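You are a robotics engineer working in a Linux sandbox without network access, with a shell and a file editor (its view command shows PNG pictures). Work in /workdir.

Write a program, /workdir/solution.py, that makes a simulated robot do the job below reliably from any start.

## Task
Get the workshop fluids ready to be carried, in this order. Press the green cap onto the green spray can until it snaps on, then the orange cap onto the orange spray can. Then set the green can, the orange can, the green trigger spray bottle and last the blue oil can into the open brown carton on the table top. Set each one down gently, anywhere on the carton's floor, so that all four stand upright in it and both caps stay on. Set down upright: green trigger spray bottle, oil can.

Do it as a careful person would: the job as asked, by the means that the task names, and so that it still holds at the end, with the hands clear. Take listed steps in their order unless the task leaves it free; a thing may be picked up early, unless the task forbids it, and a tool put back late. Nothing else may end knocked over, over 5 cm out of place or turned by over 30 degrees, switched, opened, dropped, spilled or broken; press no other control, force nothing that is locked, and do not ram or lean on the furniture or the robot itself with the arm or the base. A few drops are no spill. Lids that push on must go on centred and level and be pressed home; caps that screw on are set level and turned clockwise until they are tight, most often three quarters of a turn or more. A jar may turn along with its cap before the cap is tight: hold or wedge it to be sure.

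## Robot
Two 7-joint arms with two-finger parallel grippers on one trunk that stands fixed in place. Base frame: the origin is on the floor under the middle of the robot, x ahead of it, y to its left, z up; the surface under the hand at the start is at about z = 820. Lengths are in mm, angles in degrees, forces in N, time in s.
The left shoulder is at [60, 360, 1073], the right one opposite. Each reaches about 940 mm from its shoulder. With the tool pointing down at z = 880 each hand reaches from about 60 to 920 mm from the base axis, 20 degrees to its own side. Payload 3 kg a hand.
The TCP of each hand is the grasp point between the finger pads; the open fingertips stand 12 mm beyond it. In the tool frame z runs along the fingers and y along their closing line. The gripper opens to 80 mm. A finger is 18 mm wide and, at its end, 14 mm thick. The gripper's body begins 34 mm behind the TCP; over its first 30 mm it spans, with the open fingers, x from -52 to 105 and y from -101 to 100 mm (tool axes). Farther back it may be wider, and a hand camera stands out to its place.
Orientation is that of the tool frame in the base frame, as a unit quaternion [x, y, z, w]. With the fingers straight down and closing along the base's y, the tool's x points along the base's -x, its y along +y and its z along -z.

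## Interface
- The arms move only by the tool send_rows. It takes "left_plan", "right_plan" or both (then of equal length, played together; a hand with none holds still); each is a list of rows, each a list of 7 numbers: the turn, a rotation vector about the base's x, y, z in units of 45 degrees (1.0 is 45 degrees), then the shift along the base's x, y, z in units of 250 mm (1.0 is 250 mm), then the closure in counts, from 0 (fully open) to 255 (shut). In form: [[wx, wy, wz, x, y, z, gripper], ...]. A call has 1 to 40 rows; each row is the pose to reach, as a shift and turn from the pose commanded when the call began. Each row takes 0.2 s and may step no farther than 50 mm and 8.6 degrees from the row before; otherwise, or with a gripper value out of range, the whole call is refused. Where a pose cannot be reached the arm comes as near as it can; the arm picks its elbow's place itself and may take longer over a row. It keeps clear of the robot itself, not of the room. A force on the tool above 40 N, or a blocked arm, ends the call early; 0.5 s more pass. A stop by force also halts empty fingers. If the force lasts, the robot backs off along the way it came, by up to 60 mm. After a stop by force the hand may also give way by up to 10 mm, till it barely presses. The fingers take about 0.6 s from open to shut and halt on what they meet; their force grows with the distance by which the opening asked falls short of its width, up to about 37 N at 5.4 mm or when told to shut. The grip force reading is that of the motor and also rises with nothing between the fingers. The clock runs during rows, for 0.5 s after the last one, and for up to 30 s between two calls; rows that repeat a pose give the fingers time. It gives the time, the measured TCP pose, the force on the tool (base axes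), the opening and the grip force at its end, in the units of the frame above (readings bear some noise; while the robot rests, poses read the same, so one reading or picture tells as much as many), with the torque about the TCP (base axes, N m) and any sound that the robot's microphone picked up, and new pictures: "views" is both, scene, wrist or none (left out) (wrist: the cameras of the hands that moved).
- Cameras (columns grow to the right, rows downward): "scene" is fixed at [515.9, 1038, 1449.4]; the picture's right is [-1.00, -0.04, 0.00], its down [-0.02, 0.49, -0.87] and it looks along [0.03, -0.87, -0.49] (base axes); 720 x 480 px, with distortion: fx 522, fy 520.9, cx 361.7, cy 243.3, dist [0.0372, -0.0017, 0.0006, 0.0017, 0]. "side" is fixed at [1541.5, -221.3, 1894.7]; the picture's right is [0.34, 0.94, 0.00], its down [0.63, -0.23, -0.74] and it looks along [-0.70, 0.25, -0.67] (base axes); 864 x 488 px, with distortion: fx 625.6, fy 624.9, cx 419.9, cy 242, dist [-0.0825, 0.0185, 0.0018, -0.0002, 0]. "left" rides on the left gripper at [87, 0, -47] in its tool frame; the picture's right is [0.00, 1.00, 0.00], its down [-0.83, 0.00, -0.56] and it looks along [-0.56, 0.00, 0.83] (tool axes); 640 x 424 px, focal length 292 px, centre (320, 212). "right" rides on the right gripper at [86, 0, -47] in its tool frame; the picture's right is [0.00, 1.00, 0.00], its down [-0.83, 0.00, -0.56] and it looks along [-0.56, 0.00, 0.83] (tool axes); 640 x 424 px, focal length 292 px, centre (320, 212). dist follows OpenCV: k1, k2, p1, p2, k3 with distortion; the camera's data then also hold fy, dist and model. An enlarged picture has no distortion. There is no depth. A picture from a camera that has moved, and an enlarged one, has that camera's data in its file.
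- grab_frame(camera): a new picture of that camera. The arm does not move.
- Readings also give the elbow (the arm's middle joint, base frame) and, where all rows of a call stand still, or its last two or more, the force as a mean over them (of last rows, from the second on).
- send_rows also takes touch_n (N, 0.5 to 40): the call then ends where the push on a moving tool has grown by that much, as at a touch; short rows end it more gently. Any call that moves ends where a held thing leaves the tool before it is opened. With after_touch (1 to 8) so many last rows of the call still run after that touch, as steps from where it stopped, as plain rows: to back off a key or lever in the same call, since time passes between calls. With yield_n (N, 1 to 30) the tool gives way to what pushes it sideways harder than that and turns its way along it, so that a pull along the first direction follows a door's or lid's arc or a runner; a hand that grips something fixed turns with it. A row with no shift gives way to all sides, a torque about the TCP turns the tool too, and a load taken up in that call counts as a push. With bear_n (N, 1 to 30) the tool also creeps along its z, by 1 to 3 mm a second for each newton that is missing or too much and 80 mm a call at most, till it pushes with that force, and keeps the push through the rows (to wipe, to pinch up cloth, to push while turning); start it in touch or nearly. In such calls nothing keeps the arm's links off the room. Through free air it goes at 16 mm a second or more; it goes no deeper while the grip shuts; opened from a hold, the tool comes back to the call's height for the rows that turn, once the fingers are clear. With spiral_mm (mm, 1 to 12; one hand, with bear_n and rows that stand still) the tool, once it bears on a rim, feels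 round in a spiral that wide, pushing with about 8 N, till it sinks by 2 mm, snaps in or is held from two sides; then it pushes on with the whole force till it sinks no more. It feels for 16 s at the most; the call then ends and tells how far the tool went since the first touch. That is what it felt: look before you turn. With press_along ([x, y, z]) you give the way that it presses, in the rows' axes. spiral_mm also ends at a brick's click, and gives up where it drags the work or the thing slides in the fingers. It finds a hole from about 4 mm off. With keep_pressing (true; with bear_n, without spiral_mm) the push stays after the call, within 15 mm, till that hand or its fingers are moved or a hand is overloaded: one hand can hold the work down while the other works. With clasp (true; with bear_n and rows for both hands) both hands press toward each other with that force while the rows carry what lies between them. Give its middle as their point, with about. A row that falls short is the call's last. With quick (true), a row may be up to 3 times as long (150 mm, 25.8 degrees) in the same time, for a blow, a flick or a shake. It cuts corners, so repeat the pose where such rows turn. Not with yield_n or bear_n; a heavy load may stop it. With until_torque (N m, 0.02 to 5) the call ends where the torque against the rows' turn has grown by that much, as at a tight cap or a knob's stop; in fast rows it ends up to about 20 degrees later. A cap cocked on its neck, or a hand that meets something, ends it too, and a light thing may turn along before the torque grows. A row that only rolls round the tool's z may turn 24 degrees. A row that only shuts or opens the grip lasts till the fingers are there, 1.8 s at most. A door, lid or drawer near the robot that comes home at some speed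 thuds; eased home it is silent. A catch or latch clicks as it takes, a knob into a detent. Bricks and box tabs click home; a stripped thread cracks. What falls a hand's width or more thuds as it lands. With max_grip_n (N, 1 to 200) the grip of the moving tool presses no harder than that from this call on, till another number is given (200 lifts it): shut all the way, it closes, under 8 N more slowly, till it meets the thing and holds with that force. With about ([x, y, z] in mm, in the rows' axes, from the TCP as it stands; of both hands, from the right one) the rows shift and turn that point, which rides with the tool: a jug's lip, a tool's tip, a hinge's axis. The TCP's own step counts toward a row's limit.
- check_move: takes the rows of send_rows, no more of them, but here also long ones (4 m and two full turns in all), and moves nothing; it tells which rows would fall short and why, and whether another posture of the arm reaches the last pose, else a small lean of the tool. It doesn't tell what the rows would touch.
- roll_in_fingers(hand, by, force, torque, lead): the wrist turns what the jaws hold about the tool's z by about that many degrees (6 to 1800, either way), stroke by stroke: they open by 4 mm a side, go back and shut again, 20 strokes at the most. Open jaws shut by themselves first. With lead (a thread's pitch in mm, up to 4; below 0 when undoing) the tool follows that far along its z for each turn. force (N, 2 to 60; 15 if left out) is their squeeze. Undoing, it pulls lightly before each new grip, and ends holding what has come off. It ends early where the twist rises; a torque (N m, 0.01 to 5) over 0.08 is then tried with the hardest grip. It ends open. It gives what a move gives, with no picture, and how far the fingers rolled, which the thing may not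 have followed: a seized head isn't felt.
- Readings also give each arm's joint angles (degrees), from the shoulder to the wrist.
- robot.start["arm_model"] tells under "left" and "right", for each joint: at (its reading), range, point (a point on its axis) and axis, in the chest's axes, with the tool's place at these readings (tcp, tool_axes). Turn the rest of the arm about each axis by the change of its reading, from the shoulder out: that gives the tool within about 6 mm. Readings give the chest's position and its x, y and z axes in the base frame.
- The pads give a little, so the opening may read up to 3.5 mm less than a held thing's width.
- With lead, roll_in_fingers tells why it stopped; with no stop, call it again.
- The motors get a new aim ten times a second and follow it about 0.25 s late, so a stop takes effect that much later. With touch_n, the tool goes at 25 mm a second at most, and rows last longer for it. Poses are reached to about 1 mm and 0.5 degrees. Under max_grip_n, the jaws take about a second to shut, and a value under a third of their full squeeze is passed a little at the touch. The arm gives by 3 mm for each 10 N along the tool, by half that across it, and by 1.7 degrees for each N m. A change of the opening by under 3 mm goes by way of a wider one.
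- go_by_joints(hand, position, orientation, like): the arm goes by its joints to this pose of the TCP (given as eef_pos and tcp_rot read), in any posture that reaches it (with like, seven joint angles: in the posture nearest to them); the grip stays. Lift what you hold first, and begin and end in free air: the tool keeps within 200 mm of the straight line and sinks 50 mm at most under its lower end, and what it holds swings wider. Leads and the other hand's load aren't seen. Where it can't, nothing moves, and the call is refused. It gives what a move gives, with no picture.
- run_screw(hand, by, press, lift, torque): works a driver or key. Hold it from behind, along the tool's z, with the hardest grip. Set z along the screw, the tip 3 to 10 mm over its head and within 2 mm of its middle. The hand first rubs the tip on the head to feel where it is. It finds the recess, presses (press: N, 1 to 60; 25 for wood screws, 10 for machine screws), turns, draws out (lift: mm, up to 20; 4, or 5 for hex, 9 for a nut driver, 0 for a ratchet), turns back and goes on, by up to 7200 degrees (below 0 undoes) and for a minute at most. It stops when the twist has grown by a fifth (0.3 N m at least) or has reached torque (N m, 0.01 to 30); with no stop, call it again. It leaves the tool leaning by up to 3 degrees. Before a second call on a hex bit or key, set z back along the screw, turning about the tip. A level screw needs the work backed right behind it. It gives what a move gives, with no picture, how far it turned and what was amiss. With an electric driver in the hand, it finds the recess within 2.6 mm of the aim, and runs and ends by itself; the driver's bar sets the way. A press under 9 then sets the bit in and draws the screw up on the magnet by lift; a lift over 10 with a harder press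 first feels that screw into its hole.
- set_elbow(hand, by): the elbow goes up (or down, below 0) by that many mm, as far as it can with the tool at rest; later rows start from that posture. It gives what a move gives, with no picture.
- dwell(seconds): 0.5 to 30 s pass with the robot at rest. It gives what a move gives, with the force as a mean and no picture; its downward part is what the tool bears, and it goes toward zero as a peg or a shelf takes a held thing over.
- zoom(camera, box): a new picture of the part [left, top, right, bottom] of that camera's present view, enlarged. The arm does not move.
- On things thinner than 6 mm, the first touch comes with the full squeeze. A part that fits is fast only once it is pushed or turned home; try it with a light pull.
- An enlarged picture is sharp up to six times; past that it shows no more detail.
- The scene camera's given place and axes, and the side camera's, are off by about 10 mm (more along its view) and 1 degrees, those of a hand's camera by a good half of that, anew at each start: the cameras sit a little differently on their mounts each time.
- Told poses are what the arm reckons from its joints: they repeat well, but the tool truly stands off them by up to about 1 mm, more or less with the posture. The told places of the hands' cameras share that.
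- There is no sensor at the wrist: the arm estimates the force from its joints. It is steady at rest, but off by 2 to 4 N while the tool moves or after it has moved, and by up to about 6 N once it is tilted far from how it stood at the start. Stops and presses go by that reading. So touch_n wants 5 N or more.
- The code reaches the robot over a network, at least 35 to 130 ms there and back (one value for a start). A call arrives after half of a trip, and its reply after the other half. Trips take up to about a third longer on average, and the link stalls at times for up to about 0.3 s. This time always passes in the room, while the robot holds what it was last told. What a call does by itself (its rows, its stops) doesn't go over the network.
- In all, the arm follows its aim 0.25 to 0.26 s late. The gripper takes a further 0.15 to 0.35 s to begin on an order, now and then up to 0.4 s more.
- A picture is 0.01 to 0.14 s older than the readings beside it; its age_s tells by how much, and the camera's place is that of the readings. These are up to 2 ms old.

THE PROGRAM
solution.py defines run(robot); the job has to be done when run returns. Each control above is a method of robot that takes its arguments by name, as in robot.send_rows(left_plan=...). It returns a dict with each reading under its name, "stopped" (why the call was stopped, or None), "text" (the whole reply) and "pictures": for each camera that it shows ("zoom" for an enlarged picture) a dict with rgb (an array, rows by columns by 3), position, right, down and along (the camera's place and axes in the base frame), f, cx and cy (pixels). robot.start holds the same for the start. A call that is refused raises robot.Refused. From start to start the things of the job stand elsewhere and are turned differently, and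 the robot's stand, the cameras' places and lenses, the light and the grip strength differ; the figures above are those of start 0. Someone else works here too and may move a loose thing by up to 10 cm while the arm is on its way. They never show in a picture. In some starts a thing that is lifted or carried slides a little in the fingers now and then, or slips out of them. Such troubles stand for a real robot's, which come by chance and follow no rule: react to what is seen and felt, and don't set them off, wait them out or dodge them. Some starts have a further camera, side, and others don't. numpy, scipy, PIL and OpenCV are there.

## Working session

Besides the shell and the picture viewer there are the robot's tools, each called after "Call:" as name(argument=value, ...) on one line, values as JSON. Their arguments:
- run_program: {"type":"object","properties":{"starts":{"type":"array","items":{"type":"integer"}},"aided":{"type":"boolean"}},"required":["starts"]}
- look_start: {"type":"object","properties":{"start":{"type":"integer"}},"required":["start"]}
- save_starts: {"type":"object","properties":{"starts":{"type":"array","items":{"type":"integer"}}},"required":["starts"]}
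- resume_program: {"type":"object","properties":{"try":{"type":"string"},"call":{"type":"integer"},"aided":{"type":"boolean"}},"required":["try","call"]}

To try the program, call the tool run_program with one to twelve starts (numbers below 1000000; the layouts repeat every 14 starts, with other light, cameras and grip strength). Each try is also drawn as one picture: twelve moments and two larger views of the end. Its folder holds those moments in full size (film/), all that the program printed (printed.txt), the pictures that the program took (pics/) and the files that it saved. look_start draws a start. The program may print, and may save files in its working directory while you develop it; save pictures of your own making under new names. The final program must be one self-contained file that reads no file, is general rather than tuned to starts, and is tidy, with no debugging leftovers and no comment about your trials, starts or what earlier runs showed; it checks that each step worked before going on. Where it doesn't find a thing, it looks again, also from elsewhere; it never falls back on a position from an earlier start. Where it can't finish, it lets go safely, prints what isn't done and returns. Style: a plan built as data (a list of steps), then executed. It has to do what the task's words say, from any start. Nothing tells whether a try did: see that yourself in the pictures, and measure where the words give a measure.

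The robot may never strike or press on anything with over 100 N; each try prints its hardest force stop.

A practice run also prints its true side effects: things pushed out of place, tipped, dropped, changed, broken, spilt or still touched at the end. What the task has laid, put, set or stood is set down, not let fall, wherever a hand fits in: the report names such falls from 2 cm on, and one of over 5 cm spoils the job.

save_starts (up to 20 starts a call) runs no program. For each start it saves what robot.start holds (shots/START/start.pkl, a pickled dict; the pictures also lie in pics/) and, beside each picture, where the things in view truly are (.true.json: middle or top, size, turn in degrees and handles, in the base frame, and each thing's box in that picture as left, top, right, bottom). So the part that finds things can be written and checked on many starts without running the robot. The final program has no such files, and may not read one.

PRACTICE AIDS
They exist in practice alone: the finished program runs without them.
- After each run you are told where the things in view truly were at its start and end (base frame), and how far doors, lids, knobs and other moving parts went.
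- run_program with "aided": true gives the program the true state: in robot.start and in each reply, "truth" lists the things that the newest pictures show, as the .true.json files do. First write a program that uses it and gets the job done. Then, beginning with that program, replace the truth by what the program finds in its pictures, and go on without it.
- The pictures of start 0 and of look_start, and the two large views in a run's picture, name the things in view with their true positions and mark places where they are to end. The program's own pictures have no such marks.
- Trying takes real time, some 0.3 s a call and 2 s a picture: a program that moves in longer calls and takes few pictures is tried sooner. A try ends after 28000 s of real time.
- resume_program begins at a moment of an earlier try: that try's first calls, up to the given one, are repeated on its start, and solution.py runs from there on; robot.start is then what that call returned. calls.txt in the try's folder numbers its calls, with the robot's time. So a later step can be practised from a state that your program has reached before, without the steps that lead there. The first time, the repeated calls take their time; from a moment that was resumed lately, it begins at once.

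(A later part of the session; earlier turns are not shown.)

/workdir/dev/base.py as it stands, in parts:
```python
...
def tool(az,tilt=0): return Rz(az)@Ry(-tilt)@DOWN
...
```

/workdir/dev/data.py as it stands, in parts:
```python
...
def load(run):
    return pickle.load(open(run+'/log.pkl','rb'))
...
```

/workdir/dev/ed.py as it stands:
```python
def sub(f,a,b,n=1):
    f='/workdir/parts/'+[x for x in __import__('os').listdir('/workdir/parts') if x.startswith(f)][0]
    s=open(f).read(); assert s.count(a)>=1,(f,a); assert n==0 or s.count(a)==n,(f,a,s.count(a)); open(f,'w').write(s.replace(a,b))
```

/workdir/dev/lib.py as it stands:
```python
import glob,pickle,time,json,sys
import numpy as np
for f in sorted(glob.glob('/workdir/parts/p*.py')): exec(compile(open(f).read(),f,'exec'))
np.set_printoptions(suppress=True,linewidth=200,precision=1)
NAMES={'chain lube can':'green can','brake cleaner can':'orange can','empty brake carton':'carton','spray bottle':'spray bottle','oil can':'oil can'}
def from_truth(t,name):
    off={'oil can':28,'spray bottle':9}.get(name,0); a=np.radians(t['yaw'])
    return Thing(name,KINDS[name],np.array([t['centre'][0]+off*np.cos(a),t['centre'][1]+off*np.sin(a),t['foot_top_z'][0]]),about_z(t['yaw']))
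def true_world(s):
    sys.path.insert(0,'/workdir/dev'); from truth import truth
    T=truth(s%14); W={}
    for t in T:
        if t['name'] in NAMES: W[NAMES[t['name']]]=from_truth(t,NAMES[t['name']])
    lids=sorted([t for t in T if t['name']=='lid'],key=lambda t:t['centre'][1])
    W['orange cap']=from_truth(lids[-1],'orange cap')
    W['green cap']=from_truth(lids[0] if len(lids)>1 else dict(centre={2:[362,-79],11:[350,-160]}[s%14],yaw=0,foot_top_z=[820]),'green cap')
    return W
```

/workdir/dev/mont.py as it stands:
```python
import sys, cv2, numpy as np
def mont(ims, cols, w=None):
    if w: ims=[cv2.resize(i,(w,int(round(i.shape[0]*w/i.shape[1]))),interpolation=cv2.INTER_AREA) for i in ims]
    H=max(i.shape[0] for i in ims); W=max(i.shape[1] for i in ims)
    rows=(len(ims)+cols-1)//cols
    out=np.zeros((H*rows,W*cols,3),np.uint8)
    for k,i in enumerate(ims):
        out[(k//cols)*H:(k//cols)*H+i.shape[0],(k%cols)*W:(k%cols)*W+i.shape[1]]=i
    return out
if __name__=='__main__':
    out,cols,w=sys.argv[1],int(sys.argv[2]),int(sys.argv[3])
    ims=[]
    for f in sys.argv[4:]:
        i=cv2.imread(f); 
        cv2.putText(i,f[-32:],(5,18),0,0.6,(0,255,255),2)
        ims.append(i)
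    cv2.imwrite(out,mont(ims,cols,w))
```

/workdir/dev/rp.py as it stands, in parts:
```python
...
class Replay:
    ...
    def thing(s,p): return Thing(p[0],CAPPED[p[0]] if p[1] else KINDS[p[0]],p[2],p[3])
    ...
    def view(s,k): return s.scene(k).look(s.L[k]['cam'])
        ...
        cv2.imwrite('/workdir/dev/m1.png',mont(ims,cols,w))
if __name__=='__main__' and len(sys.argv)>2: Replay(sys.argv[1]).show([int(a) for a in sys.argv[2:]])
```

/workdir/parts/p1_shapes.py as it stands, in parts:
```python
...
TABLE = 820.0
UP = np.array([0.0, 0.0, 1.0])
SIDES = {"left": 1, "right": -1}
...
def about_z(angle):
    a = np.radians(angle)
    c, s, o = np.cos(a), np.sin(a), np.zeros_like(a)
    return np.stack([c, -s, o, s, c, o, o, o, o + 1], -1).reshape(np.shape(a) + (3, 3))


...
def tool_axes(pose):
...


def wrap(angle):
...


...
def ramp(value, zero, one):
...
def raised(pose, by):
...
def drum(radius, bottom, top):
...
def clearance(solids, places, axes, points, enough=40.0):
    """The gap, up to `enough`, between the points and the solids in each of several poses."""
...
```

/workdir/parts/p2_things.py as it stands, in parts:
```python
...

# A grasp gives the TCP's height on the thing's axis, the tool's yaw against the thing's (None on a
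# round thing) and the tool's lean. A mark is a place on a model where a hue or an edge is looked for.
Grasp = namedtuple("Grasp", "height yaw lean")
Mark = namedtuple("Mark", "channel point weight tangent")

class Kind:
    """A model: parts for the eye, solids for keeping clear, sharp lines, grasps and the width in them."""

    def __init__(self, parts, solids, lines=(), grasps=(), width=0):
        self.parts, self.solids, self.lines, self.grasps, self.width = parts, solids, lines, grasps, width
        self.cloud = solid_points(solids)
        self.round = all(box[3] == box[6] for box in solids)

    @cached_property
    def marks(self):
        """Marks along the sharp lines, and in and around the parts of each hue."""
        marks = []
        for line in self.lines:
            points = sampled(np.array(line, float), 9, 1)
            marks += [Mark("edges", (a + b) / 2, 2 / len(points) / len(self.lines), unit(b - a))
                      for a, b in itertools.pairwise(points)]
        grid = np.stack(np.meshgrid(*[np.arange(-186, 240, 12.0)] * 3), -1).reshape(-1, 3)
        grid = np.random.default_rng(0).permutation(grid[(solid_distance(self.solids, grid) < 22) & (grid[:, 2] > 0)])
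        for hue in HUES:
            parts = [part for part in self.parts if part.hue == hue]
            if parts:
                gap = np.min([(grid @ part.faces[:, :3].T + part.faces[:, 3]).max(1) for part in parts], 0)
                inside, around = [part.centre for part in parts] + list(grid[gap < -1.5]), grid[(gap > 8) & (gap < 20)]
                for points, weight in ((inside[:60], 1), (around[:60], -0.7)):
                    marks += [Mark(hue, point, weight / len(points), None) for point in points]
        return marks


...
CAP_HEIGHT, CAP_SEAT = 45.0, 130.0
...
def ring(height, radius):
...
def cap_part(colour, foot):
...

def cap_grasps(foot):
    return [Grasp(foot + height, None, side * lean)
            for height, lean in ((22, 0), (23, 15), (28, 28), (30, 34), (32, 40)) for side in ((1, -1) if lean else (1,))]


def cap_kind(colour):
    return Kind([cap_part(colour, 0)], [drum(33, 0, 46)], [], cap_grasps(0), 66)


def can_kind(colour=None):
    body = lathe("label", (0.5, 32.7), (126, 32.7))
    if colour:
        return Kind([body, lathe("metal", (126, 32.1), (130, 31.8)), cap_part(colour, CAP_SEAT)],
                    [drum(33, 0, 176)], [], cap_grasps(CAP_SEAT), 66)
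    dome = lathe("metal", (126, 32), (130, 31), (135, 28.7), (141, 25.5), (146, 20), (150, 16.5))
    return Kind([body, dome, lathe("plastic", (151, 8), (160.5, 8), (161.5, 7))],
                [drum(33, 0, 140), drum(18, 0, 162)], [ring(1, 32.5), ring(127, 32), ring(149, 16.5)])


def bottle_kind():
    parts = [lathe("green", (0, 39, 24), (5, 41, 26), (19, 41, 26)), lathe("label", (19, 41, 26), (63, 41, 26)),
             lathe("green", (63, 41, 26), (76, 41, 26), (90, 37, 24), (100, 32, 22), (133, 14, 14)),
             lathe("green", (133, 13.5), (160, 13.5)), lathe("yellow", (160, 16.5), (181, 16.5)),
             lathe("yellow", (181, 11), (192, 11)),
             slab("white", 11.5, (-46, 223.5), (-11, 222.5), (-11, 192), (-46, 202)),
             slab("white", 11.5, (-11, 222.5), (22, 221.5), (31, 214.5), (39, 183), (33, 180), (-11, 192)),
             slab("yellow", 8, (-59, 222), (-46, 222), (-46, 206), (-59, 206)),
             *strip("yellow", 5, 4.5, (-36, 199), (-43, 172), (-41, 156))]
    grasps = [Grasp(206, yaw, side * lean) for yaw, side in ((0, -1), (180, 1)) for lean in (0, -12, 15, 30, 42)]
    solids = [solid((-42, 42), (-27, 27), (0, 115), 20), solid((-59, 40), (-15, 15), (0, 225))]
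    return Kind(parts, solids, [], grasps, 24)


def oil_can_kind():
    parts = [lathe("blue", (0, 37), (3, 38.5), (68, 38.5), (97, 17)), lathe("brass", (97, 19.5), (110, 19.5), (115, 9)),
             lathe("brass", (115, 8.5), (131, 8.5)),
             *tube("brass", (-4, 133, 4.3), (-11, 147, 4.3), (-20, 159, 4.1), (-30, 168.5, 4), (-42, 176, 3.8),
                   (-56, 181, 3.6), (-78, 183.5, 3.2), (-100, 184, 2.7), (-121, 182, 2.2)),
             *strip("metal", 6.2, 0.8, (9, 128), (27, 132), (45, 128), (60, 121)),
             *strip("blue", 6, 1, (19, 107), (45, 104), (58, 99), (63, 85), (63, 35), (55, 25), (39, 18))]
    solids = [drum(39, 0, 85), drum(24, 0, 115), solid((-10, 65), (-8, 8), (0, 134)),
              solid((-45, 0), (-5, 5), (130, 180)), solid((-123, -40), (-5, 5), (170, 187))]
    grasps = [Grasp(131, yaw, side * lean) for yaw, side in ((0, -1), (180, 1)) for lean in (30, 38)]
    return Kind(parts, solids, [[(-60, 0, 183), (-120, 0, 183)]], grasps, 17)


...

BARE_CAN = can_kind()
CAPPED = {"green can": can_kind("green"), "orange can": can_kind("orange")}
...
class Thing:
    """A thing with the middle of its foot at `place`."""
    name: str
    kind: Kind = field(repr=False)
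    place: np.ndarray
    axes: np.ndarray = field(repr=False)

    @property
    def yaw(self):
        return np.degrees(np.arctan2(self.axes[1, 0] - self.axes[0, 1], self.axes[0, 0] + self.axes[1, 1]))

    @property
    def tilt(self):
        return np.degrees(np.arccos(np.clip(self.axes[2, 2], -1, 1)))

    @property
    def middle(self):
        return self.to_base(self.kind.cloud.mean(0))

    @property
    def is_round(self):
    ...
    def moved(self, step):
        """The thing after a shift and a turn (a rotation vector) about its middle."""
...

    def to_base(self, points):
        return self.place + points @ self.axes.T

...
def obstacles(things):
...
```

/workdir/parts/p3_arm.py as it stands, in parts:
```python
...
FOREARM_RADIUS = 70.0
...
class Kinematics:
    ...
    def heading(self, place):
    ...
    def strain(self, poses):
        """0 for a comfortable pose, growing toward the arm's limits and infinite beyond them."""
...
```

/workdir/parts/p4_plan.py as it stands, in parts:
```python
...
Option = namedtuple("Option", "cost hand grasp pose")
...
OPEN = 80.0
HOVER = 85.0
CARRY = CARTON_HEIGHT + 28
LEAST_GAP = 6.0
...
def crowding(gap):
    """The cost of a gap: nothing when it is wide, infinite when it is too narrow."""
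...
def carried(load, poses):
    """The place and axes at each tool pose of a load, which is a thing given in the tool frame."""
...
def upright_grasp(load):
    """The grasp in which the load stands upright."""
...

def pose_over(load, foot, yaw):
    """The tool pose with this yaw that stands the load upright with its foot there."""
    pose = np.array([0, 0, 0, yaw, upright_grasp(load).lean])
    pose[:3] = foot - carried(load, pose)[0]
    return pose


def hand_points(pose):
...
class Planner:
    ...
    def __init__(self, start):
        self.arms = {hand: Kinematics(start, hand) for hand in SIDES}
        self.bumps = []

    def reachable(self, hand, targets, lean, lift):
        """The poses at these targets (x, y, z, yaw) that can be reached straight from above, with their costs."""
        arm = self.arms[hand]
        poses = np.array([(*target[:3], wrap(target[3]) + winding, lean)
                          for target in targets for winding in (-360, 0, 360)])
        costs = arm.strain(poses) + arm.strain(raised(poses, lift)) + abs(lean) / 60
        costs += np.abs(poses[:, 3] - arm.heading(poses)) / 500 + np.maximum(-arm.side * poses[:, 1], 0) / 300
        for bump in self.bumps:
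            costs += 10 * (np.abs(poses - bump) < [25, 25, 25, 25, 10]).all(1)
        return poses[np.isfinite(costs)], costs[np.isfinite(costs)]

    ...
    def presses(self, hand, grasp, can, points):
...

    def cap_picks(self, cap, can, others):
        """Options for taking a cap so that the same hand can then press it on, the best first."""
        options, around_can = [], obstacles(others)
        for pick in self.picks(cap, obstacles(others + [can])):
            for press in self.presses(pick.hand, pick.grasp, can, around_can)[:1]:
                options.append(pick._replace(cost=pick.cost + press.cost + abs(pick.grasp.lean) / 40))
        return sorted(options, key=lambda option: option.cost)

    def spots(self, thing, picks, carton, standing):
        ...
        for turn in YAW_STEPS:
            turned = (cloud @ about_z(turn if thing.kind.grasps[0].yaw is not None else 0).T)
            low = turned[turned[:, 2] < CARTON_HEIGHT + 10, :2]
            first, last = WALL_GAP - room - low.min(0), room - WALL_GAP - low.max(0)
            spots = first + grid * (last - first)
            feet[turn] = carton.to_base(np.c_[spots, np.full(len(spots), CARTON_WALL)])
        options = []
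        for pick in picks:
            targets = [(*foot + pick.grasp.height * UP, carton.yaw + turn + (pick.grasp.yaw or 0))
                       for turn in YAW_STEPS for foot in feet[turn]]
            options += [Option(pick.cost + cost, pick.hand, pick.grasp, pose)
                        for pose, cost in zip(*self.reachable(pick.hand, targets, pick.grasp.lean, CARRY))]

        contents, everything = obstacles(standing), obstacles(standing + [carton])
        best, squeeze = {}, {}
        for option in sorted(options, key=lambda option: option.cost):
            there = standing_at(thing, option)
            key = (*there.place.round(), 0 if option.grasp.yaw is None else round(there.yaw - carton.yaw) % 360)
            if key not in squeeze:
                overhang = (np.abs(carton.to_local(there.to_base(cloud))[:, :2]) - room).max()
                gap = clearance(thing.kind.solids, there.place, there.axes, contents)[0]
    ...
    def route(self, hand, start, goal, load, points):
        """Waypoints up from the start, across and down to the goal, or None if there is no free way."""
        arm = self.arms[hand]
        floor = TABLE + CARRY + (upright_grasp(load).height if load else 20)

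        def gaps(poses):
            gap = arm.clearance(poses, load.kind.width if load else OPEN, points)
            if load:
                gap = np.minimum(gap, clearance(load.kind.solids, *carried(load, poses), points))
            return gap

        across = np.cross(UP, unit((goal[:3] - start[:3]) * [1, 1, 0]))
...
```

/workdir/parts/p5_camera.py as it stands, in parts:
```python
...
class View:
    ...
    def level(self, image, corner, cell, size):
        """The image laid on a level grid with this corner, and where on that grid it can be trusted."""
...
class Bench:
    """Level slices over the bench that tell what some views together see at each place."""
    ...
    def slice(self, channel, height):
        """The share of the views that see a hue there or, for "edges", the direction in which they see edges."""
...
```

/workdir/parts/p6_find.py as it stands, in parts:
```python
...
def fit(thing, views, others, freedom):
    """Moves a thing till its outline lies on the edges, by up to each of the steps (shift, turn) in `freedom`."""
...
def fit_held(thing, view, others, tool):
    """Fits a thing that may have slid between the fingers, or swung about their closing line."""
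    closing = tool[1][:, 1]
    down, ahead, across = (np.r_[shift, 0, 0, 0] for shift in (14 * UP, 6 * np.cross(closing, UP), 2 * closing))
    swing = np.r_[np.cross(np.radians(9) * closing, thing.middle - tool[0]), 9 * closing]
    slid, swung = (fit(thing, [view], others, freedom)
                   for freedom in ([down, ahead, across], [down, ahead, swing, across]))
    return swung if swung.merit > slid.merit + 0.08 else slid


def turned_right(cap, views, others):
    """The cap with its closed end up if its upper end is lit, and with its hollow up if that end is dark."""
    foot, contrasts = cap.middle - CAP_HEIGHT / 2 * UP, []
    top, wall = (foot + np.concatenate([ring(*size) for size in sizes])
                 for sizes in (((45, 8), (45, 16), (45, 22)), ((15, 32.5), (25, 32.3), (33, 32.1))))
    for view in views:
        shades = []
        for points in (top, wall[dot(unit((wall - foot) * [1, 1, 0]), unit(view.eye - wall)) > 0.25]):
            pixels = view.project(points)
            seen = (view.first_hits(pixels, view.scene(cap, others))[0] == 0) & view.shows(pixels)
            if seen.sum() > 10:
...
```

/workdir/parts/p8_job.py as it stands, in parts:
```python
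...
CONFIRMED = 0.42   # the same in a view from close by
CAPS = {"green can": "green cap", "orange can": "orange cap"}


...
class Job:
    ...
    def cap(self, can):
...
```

```bash
cd /workdir; grep -v ^look runs/013_start45/trace.txt | cut -c1-330 | sed -n 5,30p; echo; grep -B6 -A12 'trouble' runs/013_start42/trace.txt | cut -c1-330
```

```text
15.0 l [679.7, 299.9, 1219.8, -165.1, -4.7] F[1.3, 0.0, 0.4] w80.0  
locate 12 missing [] carton[765, 0, 820]y90t0 spray bottle[566, 70, 820]y-127t0 oil can[535, -119, 820]y-90t0 green cap[585, -251, 820]y0t0 green can[812, -286, 820]y0t0 orange cap[575, 250, 820]y0t0 orange can[695, 334, 820]y0t0
28.0 l [539.7, 385.4, 1235.2, -107.4, 6.2] F[1.2, -1.0, -0.4] w80.0  
30.5 l [399.4, 469.6, 1250.3, -50.0, 18.1] F[1.9, -1.0, -1.8] w80.0  
31.7 l [400.8, 469.9, 1250.2, -50.0, 18.0] F[1.2, 0.0, -0.9] w80.0  
33.5 r [632.6, -275.7, 1089.5, 139.9, -2.8] F[-0.8, 0.4, -0.2] w80.0  
35.2 r [584.1, -251.4, 957.1, 115.2, 0.1] F[0.3, 1.0, -0.5] w80.0  
36.4 r [585.3, -251.3, 927.6, 115.2, 0.2] F[-0.7, 0.5, -1.1] w80.0  
37.7 r [583.9, -250.5, 912.4, 114.7, -0.3] F[0.2, 1.5, -0.3] w80.0  
41.6 r [584.0, -251.0, 841.6, 115.1, 0.3] F[0.1, 1.5, -0.2] w80.0  
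43.1 r [584.0, -251.0, 841.7, 115.1, 0.3] F[-0.2, 1.2, -0.3] w65.5  
44.7 r [583.7, -251.1, 871.2, 115.1, 0.3] F[-0.7, 1.4, -2.4] w65.5  
## trouble: the right hand has no free way
47.0 r [583.5, -250.9, 956.6, 115.1, 0.3] F[-0.1, 1.4, -2.9] w65.5  
48.2 r [583.6, -250.8, 959.8, 115.1, 0.3] F[-0.1, 1.2, -1.3] w65.5  
50.9 r [491.4, -360.5, 1104.3, 50.4, 0.2] F[-0.9, 2.1, -1.9] w65.5  
53.7 r [400.9, -469.5, 1250.2, -14.9, 0.2] F[-1.0, 1.1, -2.1] w65.5  
54.8 r [400.0, -469.9, 1250.1, -15.4, 0.2] F[-0.2, 1.2, -2.2] w65.5  
57.7 l [590.2, 199.9, 1229.8, -15.2, -24.1] F[0.6, -0.4, 0.3] w80.0  
61.0 l [619.8, 230.0, 1279.9, 59.9, -20.0] F[0.9, 0.2, -2.2] w80.0  
locate 6 missing [] carton[766, 0, 820]y90t0 spray bottle[566, 70, 820]y-127t0 oil can[535, -119, 820]y-90t0 green can[812, -286, 820]y0t0 orange cap[575, 251, 820]y0t0 orange can[695, 334, 820]y0t0
67.7 l [509.4, 350.3, 1264.9, 5.2, -1.1] F[0.9, -1.9, -0.8] w80.0  
70.2 l [400.0, 470.0, 1249.4, -50.2, 18.2] F[1.6, -0.2, -1.1] w80.0  
## trouble: the right hand has no free way
72.5 r [509.7, -350.3, 1264.8, -37.5, -9.9] F[-0.1, 1.1, -1.1] w65.5  
74.5 r [400.1, -470.4, 1250.0, -14.9, 0.2] F[0.2, 2.4, -1.2] w65.5  

207.8 l [749.3, 97.3, 1147.6, -181.0, -15.1] F[-1.5, -0.2, -5.2] w24.1  
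211.6 l [748.9, 96.9, 1081.9, -181.0, -14.9] F[-1.5, -0.5, -4.9] w24.1  
215.0 l [750.0, 96.8, 1028.6, -180.9, -14.9] F[-1.8, -1.1, -3.6] w24.1 4 (left hand): the force on the tool changed by as much as was asked; the commanded pose now l 
216.8 l [749.7, 96.9, 1028.6, -180.6, -15.2] F[-2.2, -0.6, 0.8] w79.6  
218.8 l [749.3, 96.8, 1114.2, -180.6, -15.2] F[-2.1, 0.4, 0.1] w79.6  
look 36 left let_go
## trouble: the spray bottle is not where it was
220.4 l [749.2, 97.0, 1119.4, -180.6, -15.2] F[-1.4, 0.3, -0.1] w79.6  
223.5 l [574.5, 282.9, 1185.3, -115.4, 1.2] F[-0.8, -0.4, 1.3] w79.6  
226.5 l [399.9, 469.6, 1249.8, -50.1, 17.9] F[-1.8, 0.0, 1.5] w79.6  
look 37 left survey
look 38 right survey
229.3 l [590.6, 200.5, 1229.1, -14.7, -23.8] F[-0.8, -0.5, -2.6] w79.6  
look 39 left survey
look 40 right survey
232.7 l [619.4, 229.9, 1280.2, 59.6, -20.2] F[-2.3, -0.5, 0.4] w79.6  
look 41 left survey
look 42 right survey
locate 6 missing [] carton[791, 97, 820]y90t0 oil can[488, 70, 820]y-178t0 green can[844, -16, 822]y0t0 orange can[738, -9, 823]y-19t0 spray bottle[752, 97, 823]y-180t0
```

```bash
cd /workdir/dev; export OPENBLAS_NUM_THREADS=1; cat > t15.py <<'E'
exec(open('data.py').read())
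import sys
for run in sorted(glob.glob('/workdir/runs/'+sys.argv[1])):
    s=int(run.split('start')[-1]); W=true_world(s); L=pickle.load(open(run+'/log.pkl','rb'))['log']
    first=next(l for l in L if l['things'])
    e={p[0]:np.linalg.norm(p[2][:2]-W[p[0]].place[:2]) for p in first['things']}
    sl=[]
    for a,b in zip(L,L[1:]):
        if a['held'] and b['held'] and a['tag'] in('cap','pack'):
            def rel(l):
                h=min(SIDES,key=lambda h:np.linalg.norm(l['last'][h+'_eef_pos']-l['held'][2])); return (l['last'][h+'_eef_pos']-l['held'][2])[2]
            if abs(rel(b)-rel(a))>3: sl.append((a['held'][0],round(rel(b)-rel(a))))
    print(s,'maxerr',max(e,key=e.get),round(max(e.values()),1),sl)
E
python3 t15.py '01[23]_*'
```

```text
28 maxerr spray bottle 2.7 [('green cap', 20), ('orange cap', -4)]
29 maxerr green cap 2.1 []
30 maxerr oil can 2.4 []
31 maxerr green can 2.8 []
32 maxerr green can 3.2 []
33 maxerr spray bottle 2.1 [('orange cap', 16)]
34 maxerr orange cap 3.0 []
35 maxerr green cap 1.1 []
36 maxerr carton 2.3 []
37 maxerr carton 2.8 []
38 maxerr green cap 1.7 []
39 maxerr orange cap 1.5 []
40 maxerr green can 6.0 [('orange cap', 20)]
41 maxerr carton 2.0 []
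42 maxerr carton 2.4 []
43 maxerr orange cap 1.1 []
44 maxerr orange cap 3.0 []
45 maxerr green cap 2.0 []
46 maxerr carton 3.0 []
47 maxerr green can 2.0 []
```

```bash
cd /workdir; for r in 012_start28 012_start33 013_start40; do echo $r; grep -A7 'look .* cap$' runs/$r/trace.txt | cut -c1-100,170-200 | grep -v done | head -24; done
```

```text
012_start28
look 14 right cap
55.9 r [791.4, -263.7, 1034.4, 10.1, 0.3] F[1.9, -1.0, 0.3] w65.0  
look 15 right cap
59.0 r [791.9, -263.1, 995.3, 10.1, 0.1] F[0.1, 0.2, 0.9] w65.0 1 (right hand): the force on the too
60.6 r [792.0, -262.8, 993.2, 9.8, 0.6] F[0.4, -0.4, 2.5] w65.0  (right hand): the force on the toolnap']
62.0 r [790.7, -263.3, 993.0, 9.8, 0.6] F[1.7, 0.0, 0.1] w80.0  
64.0 r [791.5, -263.0, 1077.7, 9.6, 0.1] F[0.2, 0.6, -1.5] w80.0  
look 16 right let_go
66.9 r [595.1, -366.7, 1164.1, 29.9, 9.2] F[1.7, -0.9, -1.0] w80.0  
--
look 19 left cap
93.8 l [671.0, 584.5, 1018.5, 85.1, -34.2] F[-2.3, -0.6, 0.5] w64.8  
look 20 left cap
96.5 l [671.5, 585.4, 981.2, 84.6, -34.1] F[-2.2, 0.1, 0.8] w64.6 0 (left hand): the force on the to
98.1 l [671.1, 585.9, 980.2, 84.6, -34.2] F[-1.9, 0.6, 2.8] w64.6  (left hand): the force on the too snap']
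99.3 l [670.7, 584.6, 978.8, 85.1, -34.2] F[-0.4, 0.6, -0.2] w80.0  
101.2 l [671.1, 584.6, 1064.4, 85.1, -34.2] F[-0.3, -0.8, -0.7] w80.0  
look 21 left let_go
105.8 l [536.1, 527.1, 1156.8, 17.5, -8.2] F[0.2, -1.7, -0.6] w80.0  
012_start33
look 14 right cap
52.9 r [743.2, -397.5, 1013.7, -5.3, -0.3] F[0.6, -0.8, 1.2] w64.6  
look 15 right cap
54.2 r [743.8, -397.8, 1012.5, -4.7, 0.1] F[1.0, -0.8, 0.6] w64.6  
55.3 r [744.1, -397.9, 1014.1, -5.2, -0.3] F[-0.1, -1.0, 1.3] w64.6  
58.1 r [744.0, -397.2, 973.4, -5.2, 0.1] F[-1.0, -2.0, 0.7] w64.6 1 (right hand): the force on the t
59.6 r [744.1, -397.8, 972.2, -5.2, 0.6] F[-0.6, -0.8, 3.1] w64.6  (right hand): the force on the to snap']
60.9 r [743.9, -397.7, 971.4, -5.2, 0.2] F[0.2, -1.0, 1.4] w79.4  
62.9 r [743.4, -397.1, 1056.5, -5.2, 0.2] F[0.4, -2.4, 1.3] w79.4  
look 16 right let_go
--
look 19 left cap
88.2 l [668.1, 368.2, 1035.5, -0.0, -28.0] F[1.3, -0.7, -1.9] w64.2  
look 20 left cap
89.5 l [668.0, 368.3, 1042.5, -0.0, -28.0] F[0.7, 0.3, -2.7] w64.2  
92.4 l [668.5, 368.2, 1000.7, 0.1, -27.9] F[1.1, 0.6, -0.7] w64.2 2 (left hand): the force on the to snap']
93.8 l [668.4, 368.2, 1001.6, 0.1, -28.2] F[1.2, 0.0, -1.4] w80.2  
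95.7 l [668.4, 368.2, 1086.2, 0.1, -27.9] F[1.1, 1.4, -1.6] w80.2  
look 21 left let_go
99.0 l [534.0, 419.1, 1168.4, -25.0, -4.9] F[-1.0, 0.6, -0.1] w80.2  
013_start40
look 14 right cap
53.2 r [872.4, -520.2, 1017.8, -10.3, 28.1] F[1.3, 1.7, 0.4] w64.8  
look 15 right cap
54.6 r [874.9, -521.1, 1016.8, -9.8, 28.0] F[-0.2, 2.0, -0.2] w64.8  
55.7 r [874.2, -519.4, 1016.6, -9.8, 28.1] F[-0.2, 0.2, 0.4] w64.8  
58.4 r [874.0, -520.1, 978.7, -10.2, 27.9] F[-0.6, 1.3, 1.5] w64.8 1 (right hand): the force on the 
60.0 r [873.6, -519.8, 977.5, -10.2, 28.1] F[-0.5, 2.1, 1.7] w64.8  (right hand): the force on the t: snap']
61.4 r [873.7, -519.9, 976.4, -10.2, 28.1] F[0.3, 0.9, 0.5] w79.7  
63.3 r [873.5, -519.4, 1061.3, -10.2, 28.1] F[-0.1, 0.7, -0.6] w79.7  
look 16 right let_go
--
look 19 left cap
90.7 l [674.1, 278.1, 1033.4, -10.0, 0.1] F[0.2, 2.4, 0.4] w64.8  
look 20 left cap
93.5 l [674.5, 278.0, 994.7, -10.0, 0.1] F[0.6, 2.2, 0.3] w64.8 1 (left hand): the force on the tool
95.0 l [675.6, 277.7, 993.3, -10.1, 0.2] F[-0.4, 2.7, 3.3] w64.8  (left hand): the force on the toolsnap']
96.2 l [675.3, 277.8, 992.8, -10.1, 0.3] F[0.3, 2.3, -0.8] w79.7  
98.1 l [674.5, 277.2, 1077.8, -10.1, -0.2] F[1.2, 2.5, -0.6] w79.7  
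look 21 left let_go
102.1 l [537.3, 373.7, 1163.7, -30.0, 9.2] F[1.1, 2.3, -1.6] w79.7  
```

```bash
cd /workdir/dev; export OPENBLAS_NUM_THREADS=1; cp -r ../parts /workdir/dev/parts_v1; python3 - <<'E'
from ed import sub
sub('p5','''ramp(np.abs(redness), 0.2, 0.1)}''','''ramp(np.abs(redness), 0.2, 0.1),
                "wood": ramp(np.hypot(red, blue), 0.22, 0.14)}''')
sub('p5','''    def scores(self, thing):''','''    def bare_places(self):
        """Places on the bench with nothing but its wood around them."""
        wood = self.slice("wood", TABLE)[self.MARGIN:-self.MARGIN, self.MARGIN:-self.MARGIN]
        bare = np.pad(cv2.medianBlur(np.uint8(wood > 0.45), 3)[1:-1, 1:-1], 1)
        room = cv2.distanceTransform(bare, cv2.DIST_L2, 5)[::10, ::10] * self.CELL
        return [np.array([self.XS[10 * j], self.YS[10 * i], TABLE]) for i, j in np.argwhere(room > 75)]

    def scores(self, thing):''')
E
cat > t14.py <<'E'
exec(open('rp.py').read().split("if __name__")[0])
ims=[]
for run in sorted(glob.glob('/workdir/runs/01[23]_*'))[:14]:
    R=Replay(run.split('/')[-1]); V=[R.view(k) for k in range(12)]; B=Bench(V)
    w=B.slice('wood',TABLE)[48:-48,48:-48]; im=np.uint8(w*255)[...,None].repeat(3,2); im[w<.45,0]=120
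    H=B.bare_places()
    for h in H: cv2.circle(im,(int((h[0]-150)/5),int((h[1]+780)/5)),2,(0,0,255),-1)
    ims.append(cv2.resize(im[::-1],None,fx=1.3,fy=1.3)); print(len(H),end=' ')
cv2.imwrite('m1.png',np.vstack([np.hstack(ims[:7]),np.hstack(ims[7:])]))
E
python3 t14.py
```

```text
63 58 55 38 47 57 87 41 67 50 63 47 42 43 
```

View /workdir/dev/m1.png

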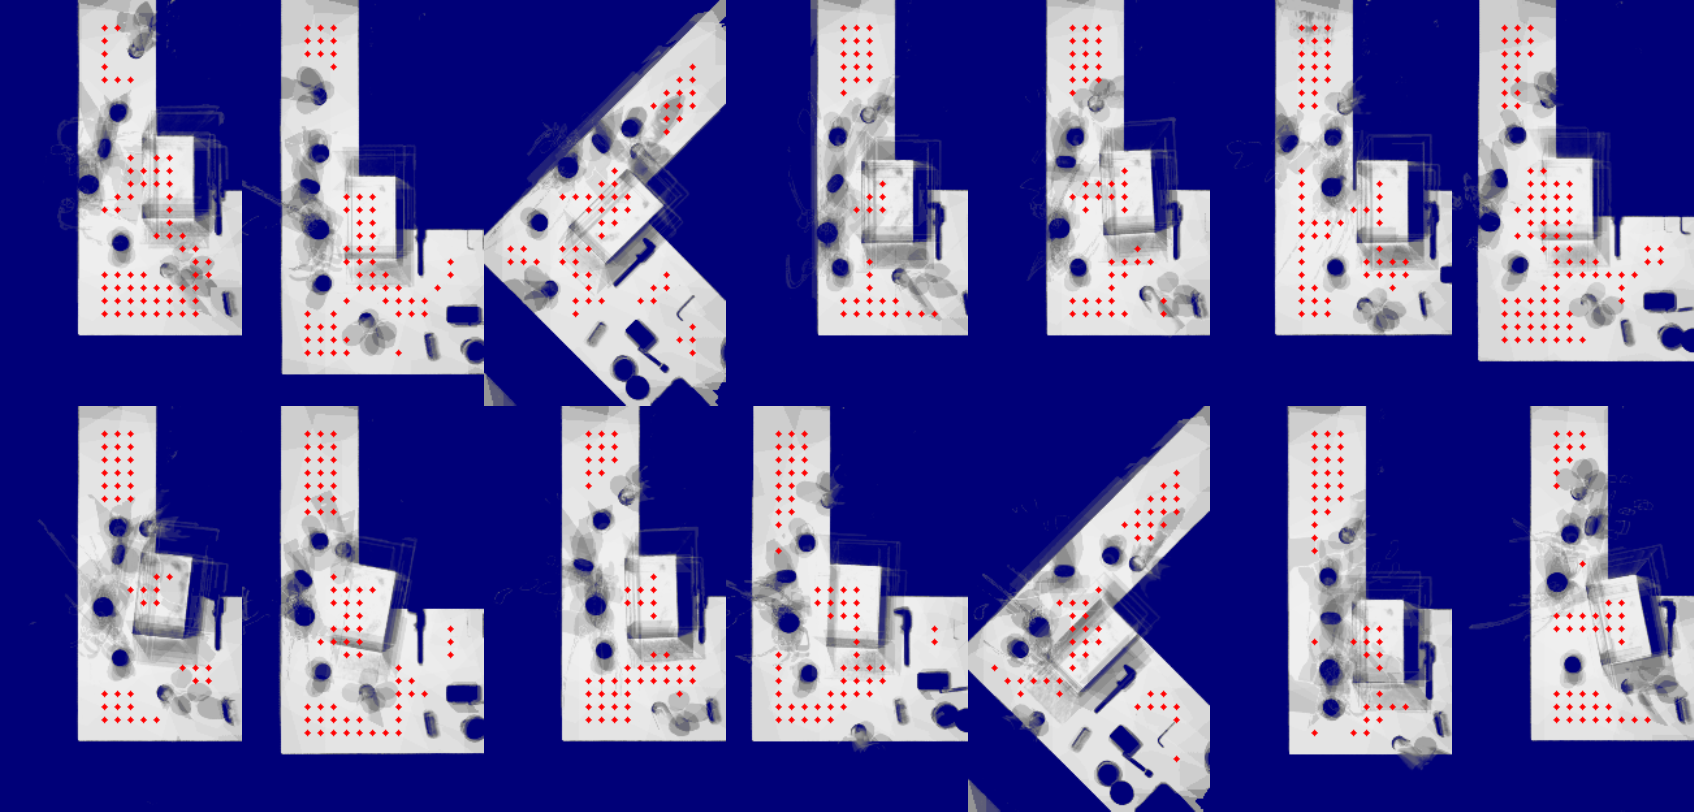

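```bash
cd /workdir/dev; export OPENBLAS_NUM_THREADS=1; python3 - <<'E'
from ed import sub
# ---- things
sub('p2','''# A grasp gives the TCP's height on the thing's axis, the tool's yaw against the thing's (None on a
# round thing) and the tool's lean. A mark is a place on a model where a hue or an edge is looked for.
Grasp = namedtuple("Grasp", "height yaw lean")
''','''# A grasp gives, for the upright thing, the height on its axis at which the fingers aim, the tool's yaw
# against the thing's (None on a round thing), the tool's lean, and how far the TCP stays short of the axis.
Grasp = namedtuple("Grasp", "height yaw lean short", defaults=[0])
# A mark is a place on a model where a hue or an edge is looked for.
''')
sub('p2','''    """A model: parts for the eye, solids for keeping clear, sharp lines, grasps and the width in them."""

    def __init__(self, parts, solids, lines=(), grasps=(), width=0):
        self.parts, self.solids, self.lines, self.grasps, self.width = parts, solids, lines, grasps, width
''','''    """A model: parts and sharp lines for the eye, solids for keeping clear, and for the hand
    the width in the fingers, the grasps when it is upright and those when it has toppled."""

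    def __init__(self, parts, solids, lines=(), width=0, grasps=(), rescues=()):
        self.parts, self.solids, self.lines = parts, solids, lines
        self.width, self.grasps, self.rescues = width, grasps, rescues
''')
sub('p2','''def cap_grasps(foot):
    return [Grasp(foot + height, None, side * lean)
            for height, lean in ((22, 0), (23, 15), (28, 28), (30, 34), (32, 40)) for side in ((1, -1) if lean else (1,))]


def cap_kind(colour):
    return Kind([cap_part(colour, 0)], [drum(33, 0, 46)], [], cap_grasps(0), 66)
''','''def both_ways(*grasps):
    """Grasps given as (height, lean, short), leaning one way and the other."""
    return [Grasp(height, None, side * lean, short)
            for height, lean, short in grasps for side in ((1, -1) if lean else (1,))]


def cap_grasps(foot):
    return both_ways(*((foot + height, lean, 0) for height, lean in ((20, 0), (23, 15), (28, 28), (30, 34), (32, 40))))


def cap_kind(colour):
    rescues = both_ways((31, 32, 0), (30, 58, 6), (22, 90, 7), (15, 122, 6), (14, 148, 0))
    return Kind([cap_part(colour, 0)], [drum(33, 0, 46)], [], 66, cap_grasps(0), rescues)
''')
sub('p2','''[drum(33, 0, 176)], [], cap_grasps(CAP_SEAT), 66)''','''[drum(33, 0, 176)], [], 66, cap_grasps(CAP_SEAT), both_ways((105, 90, 7), (160, 58, 6)))''')
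sub('p2','''[ring(1, 32.5), ring(127, 32), ring(149, 16.5)])''','''[ring(1, 32.5), ring(127, 32), ring(149, 16.5)],
                66, both_ways((116, 62, 6)), both_ways((105, 90, 7), (116, 62, 6)))''')
sub('p2','return Kind(parts, solids, [], grasps, 24)','return Kind(parts, solids, [], 25, grasps, both_ways((140, 88, 2)))')
sub('p2','[[(-60, 0, 183), (-120, 0, 183)]], grasps, 17)','[[(-60, 0, 183), (-120, 0, 183)]], 17, grasps)')
sub('p2','''    @property
    def middle(self):''','''    @property
    def is_upright(self):
        return self.tilt < 45

    @property
    def middle(self):''')
# ---- arm: the bench counts for the forearm
sub('p3','''        for i, j in np.argwhere(''','''        gaps = np.minimum(gaps, balls[..., 2].min(1) - FOREARM_RADIUS - TABLE)
        for i, j in np.argwhere(''')
# ---- planner
sub('p4','''def pose_over(load, foot, yaw):
    """The tool pose with this yaw that stands the load upright with its foot there."""
    pose = np.array([0, 0, 0, yaw, upright_grasp(load).lean])
    pose[:3] = foot - carried(load, pose)[0]
    return pose
''','''def pose_over(load, foot, yaw, lying=False):
    """The tool pose with this yaw that stands the load upright with its foot there, or lays it there."""
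    lean = upright_grasp(load).lean
    pose = np.array([0, 0, 0, yaw, lean - lying * np.copysign(90, lean)])
    pose[:3] = foot + lying * load.kind.width / 2 * UP - carried(load, pose)[0]
    return pose


def grip_poses(thing, grasp):
    """The tool poses that take a resting thing in this grasp, with the closing line level."""
    if thing.is_round:
        yaws = np.arange(0, 360, 5)
    elif thing.is_upright:
        yaws = [thing.yaw + grasp.yaw]
    else:
        yaws = [np.degrees(np.arctan2(thing.axes[1, 2], thing.axes[0, 2])) + 180 * (grasp.lean < 0)]
    lean = grasp.lean - np.copysign(thing.tilt, grasp.lean)
    poses = np.array([(*thing.to_base(grasp.height * UP), yaw, lean) for yaw in yaws])
    poses[:, :3] -= grasp.short * tool_axes(poses)[..., 2]
    return poses


def past_the_cap(pose):
    """A pose above that of a press, from which the camera sees the can past the held cap."""
    return raised(pose, HOVER) + [*(about_z(pose[3]) @ [max(20 - pose[4], 0), 0, 0]), 0, 0]
''')
s=open('/workdir/parts/p4_plan.py').read()
a=s.index('    def reachable('); b=s.index('    def cap_picks(')
s=s[:a]+'''    def reachable(self, hand, poses, lift):
        """Those of these poses, alike in height and lean, that can be reached straight from above, with their costs."""
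        arm = self.arms[hand]
        if hand_points(poses[0])[:, 2].min() < TABLE + LEAST_GAP:
            return poses[:0], []
        poses = np.concatenate([np.c_[poses[:, :3], wrap(poses[:, 3]) + winding, poses[:, 4]] for winding in (-360, 0, 360)])
        costs = arm.strain(poses) + arm.strain(raised(poses, lift)) + np.abs(poses[:, 4]) / 60
        costs += np.abs(poses[:, 3] - arm.heading(poses)) / 500 + np.maximum(-arm.side * poses[:, 1], 0) / 300
        for setback in self.setbacks:
            costs += 2 * (np.abs(poses - setback) < [25, 25, 25, 25, 10]).all(1)
        return poses[np.isfinite(costs)], costs[np.isfinite(costs)]

    def reaches(self, hand, grasp, poses, points, lift):
        """Options for those of these poses that the hand can come to, the best first."""
        poses, costs = self.reachable(hand, poses, lift)
        if not len(poses):
            return []
        costs = costs + crowding(self.arms[hand].clearance(poses, OPEN, points))
        return [Option(costs[i], hand, grasp, poses[i]) for i in np.argsort(costs) if np.isfinite(costs[i])]

    def picks(self, thing, points):
        """The best option for each hand and grasp that can take the thing."""
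        found = (self.reaches(hand, grasp, grip_poses(thing, grasp), points, CARRY) for hand in SIDES
                 for grasp in (thing.kind.grasps if thing.is_upright else thing.kind.rescues))
        return [options[0] for options in found if options]

    def press(self, hand, grasp, can, points):
        """The best option for pressing a cap that is held in this grasp onto the can, or None."""
        arm = self.arms[hand]
        for option in self.reaches(hand, grasp, raised(grip_poses(can, grasp), CAP_SEAT), points, HOVER):
            view = past_the_cap(option.pose)
            if np.isfinite(arm.strain(view)) and arm.clearance(view, 66, points)[0] > 1.5 * LEAST_GAP:
                return option
        return None

    def rest(self, hand, load, others):
        """The best option for setting a load on the bench: upright, or a cap also lying so that it can be stood up."""
        arm, points, grasp, options = self.arms[hand], obstacles(others), upright_grasp(load), []
        for lying in (False, True) if load.name in CAPS.values() and abs(grasp.lean) > 70 else (False,):
            poses = np.array([pose_over(load, 0 * UP, yaw, lying) for yaw in YAW_STEPS])
            for place in self.bare_places:
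                nearness = 3 * ramp(np.linalg.norm((points - place)[:, :2], axis=1).min(initial=999), 220, 40)
                options += [Option(cost + nearness + 5 * lying, hand, grasp, pose)
                            for pose, cost in zip(*self.reachable(hand, poses + [*place, 0, 0], HOVER))]
        best = Option(np.inf, hand, grasp, None)
        for option in sorted(options, key=lambda option: option.cost)[:150]:
            if option.cost < best.cost - 0.3:
                there = Thing(load.name, load.kind, *carried(load, option.pose))
                cost = option.cost + crowding(min(arm.clearance(option.pose, OPEN, points)[0],
                                                  clearance(load.kind.solids, there.place, there.axes, points)[0]))
                if cost < best.cost and not there.is_upright:
                    cost += min((pick.cost for pick in self.picks(there, points) if abs(pick.grasp.lean) < 70),
                                default=np.inf) / 2
                if cost < best.cost:
                    best = option._replace(cost=cost)
        return best if np.isfinite(best.cost) else None

    def clearing_picks(self, thing, others):
        """Options for taking a thing so that the same hand can then rest it on the bench, the best first."""
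        options = []
        for pick in self.picks(thing, obstacles(others)):
            if rest := self.rest(pick.hand, thing.seen_from(pick.pose[:3], tool_axes(pick.pose)), others):
                options.append(pick._replace(cost=pick.cost + rest.cost))
        return sorted(options, key=lambda option: option.cost)

'''+s[b:]
open('/workdir/parts/p4_plan.py','w').write(s)
sub('p4','''            for press in self.presses(pick.hand, pick.grasp, can, around_can)[:1]:''','''            if press := self.press(pick.hand, pick.grasp, can, around_can):''')
sub('p4','''        self.bumps = []
''','''        self.bare_places = []
        self.setbacks = []    # poses on the way to which something went wrong
''')
sub('p4','''            targets = [(*foot + pick.grasp.height * UP, carton.yaw + turn + (pick.grasp.yaw or 0))
                       for turn in YAW_STEPS for foot in feet[turn]]
            options += [Option(pick.cost + cost, pick.hand, pick.grasp, pose)
                        for pose, cost in zip(*self.reachable(pick.hand, targets, pick.grasp.lean, CARRY))]
''','''            grasp = pick.grasp
            poses = np.array([(*foot + grasp.height * UP, carton.yaw + turn + (grasp.yaw or 0), grasp.lean)
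                              for turn in YAW_STEPS for foot in feet[turn]])
            options += [Option(pick.cost + cost, pick.hand, grasp, pose)
                        for pose, cost in zip(*self.reachable(pick.hand, poses, CARRY))]
''')
sub('p4','floor = TABLE + CARRY + (upright_grasp(load).height if load else 20)','floor = TABLE + CARRY + max(upright_grasp(load).height if load else 0, 25)')
sub('p2','''    def to_base(self, points):''','''    def seen_from(self, place, axes):
        return replace(self, place=(self.place - place) @ axes, axes=axes.T @ self.axes)

    def to_base(self, points):''')
sub('p2','''BARE_CAN = can_kind()''','''CAPS = {"green can": "green cap", "orange can": "orange cap"}
BARE_CAN = can_kind()''')
sub('p8','''CAPS = {"green can": "green cap", "orange can": "orange cap"}
''','')
# ---- find
sub('p6','''    """Fits a thing that may have slid between the fingers, or swung about their closing line."""
    closing = tool[1][:, 1]
    down, ahead, across = (np.r_[shift, 0, 0, 0] for shift in (14 * UP, 6 * np.cross(closing, UP), 2 * closing))
    swing = np.r_[np.cross(np.radians(9) * closing, thing.middle - tool[0]), 9 * closing]
    slid, swung = (fit(thing, [view], others, freedom)
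                   for freedom in ([down, ahead, across], [down, ahead, swing, across]))
    return swung if swung.merit > slid.merit + 0.08 else slid
''','''    """Fits a thing that may have slid between the fingers, or swung about their closing line."""
    closing = tool[1][:, 1]
    down, ahead, across = (np.r_[shift, 0, 0, 0] for shift in (14 * UP, 6 * np.cross(closing, UP), 2 * closing))

    def swung(start, angle):
        middle = tool[0] + Rotation.from_rotvec(angle * closing, degrees=True).apply(start.middle - tool[0])
        swing = np.r_[np.cross(np.radians(9) * closing, middle - tool[0]), 9 * closing]
        result = fit(start.moved(np.r_[middle - start.middle, angle * closing]), [view], others, [down, ahead, swing, across])
        return result._replace(merit=result.merit - 0.08)

    def best(fits):
        return max(fits, key=lambda result: result.merit * ramp(result.size, 0, 40))

    lower = thing.moved(-1.5 * down)
    result = best([fit(start, [view], others, [down, ahead, across]) for start in (thing, lower)] + [swung(thing, 0)])
    if result.merit < 0.5:
        result = best([result] + [swung(start, angle) for start in (thing, lower) for angle in (-36, -24, -12, 12, 24, 36)])
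    return result
''')
E
grep -n "bumps\|presses\|stands" ../parts/*.py
```

```text
../parts/p4_plan.py:28:    """The grasp in which the load stands upright."""
../parts/p4_plan.py:35:    """The tool pose with this yaw that stands the load upright with its foot there, or lays it there."""
../parts/p4_plan.py:66:    """The thing as it stands when the tool is at this option's pose."""
../parts/p5_camera.py:18:    """A whole arm, as it stands in the way of the other hand's camera."""
../parts/p7_motion.py:23:        """The measured pose, its yaw wound as the last joint stands."""
../parts/p8_job.py:250:            self.planner.bumps.append(pose)
../parts/p8_job.py:273:            self.planner.bumps.append(pose())
../parts/p8_job.py:280:        """Opens the fingers, draws the hand up and checks that the thing stands as it should."""
../parts/p8_job.py:299:            self.planner.bumps.append(pose)
../parts/p8_job.py:310:            options += self.planner.stands(hand, upright_grasp(scene.load), there, points)
../parts/p8_job.py:326:        presses = self.planner.presses(hand, upright_grasp(scene.load), scene.things[can], obstacles(scene.others(can)))
../parts/p8_job.py:327:        if not presses:
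../parts/p8_job.py:330:        yaw = presses[0].pose[3]
../parts/p8_job.py:335:        past_the_cap = about_z(yaw) @ [25 + 0.9 * max(-presses[0].pose[4], 0), 0, 0]
```

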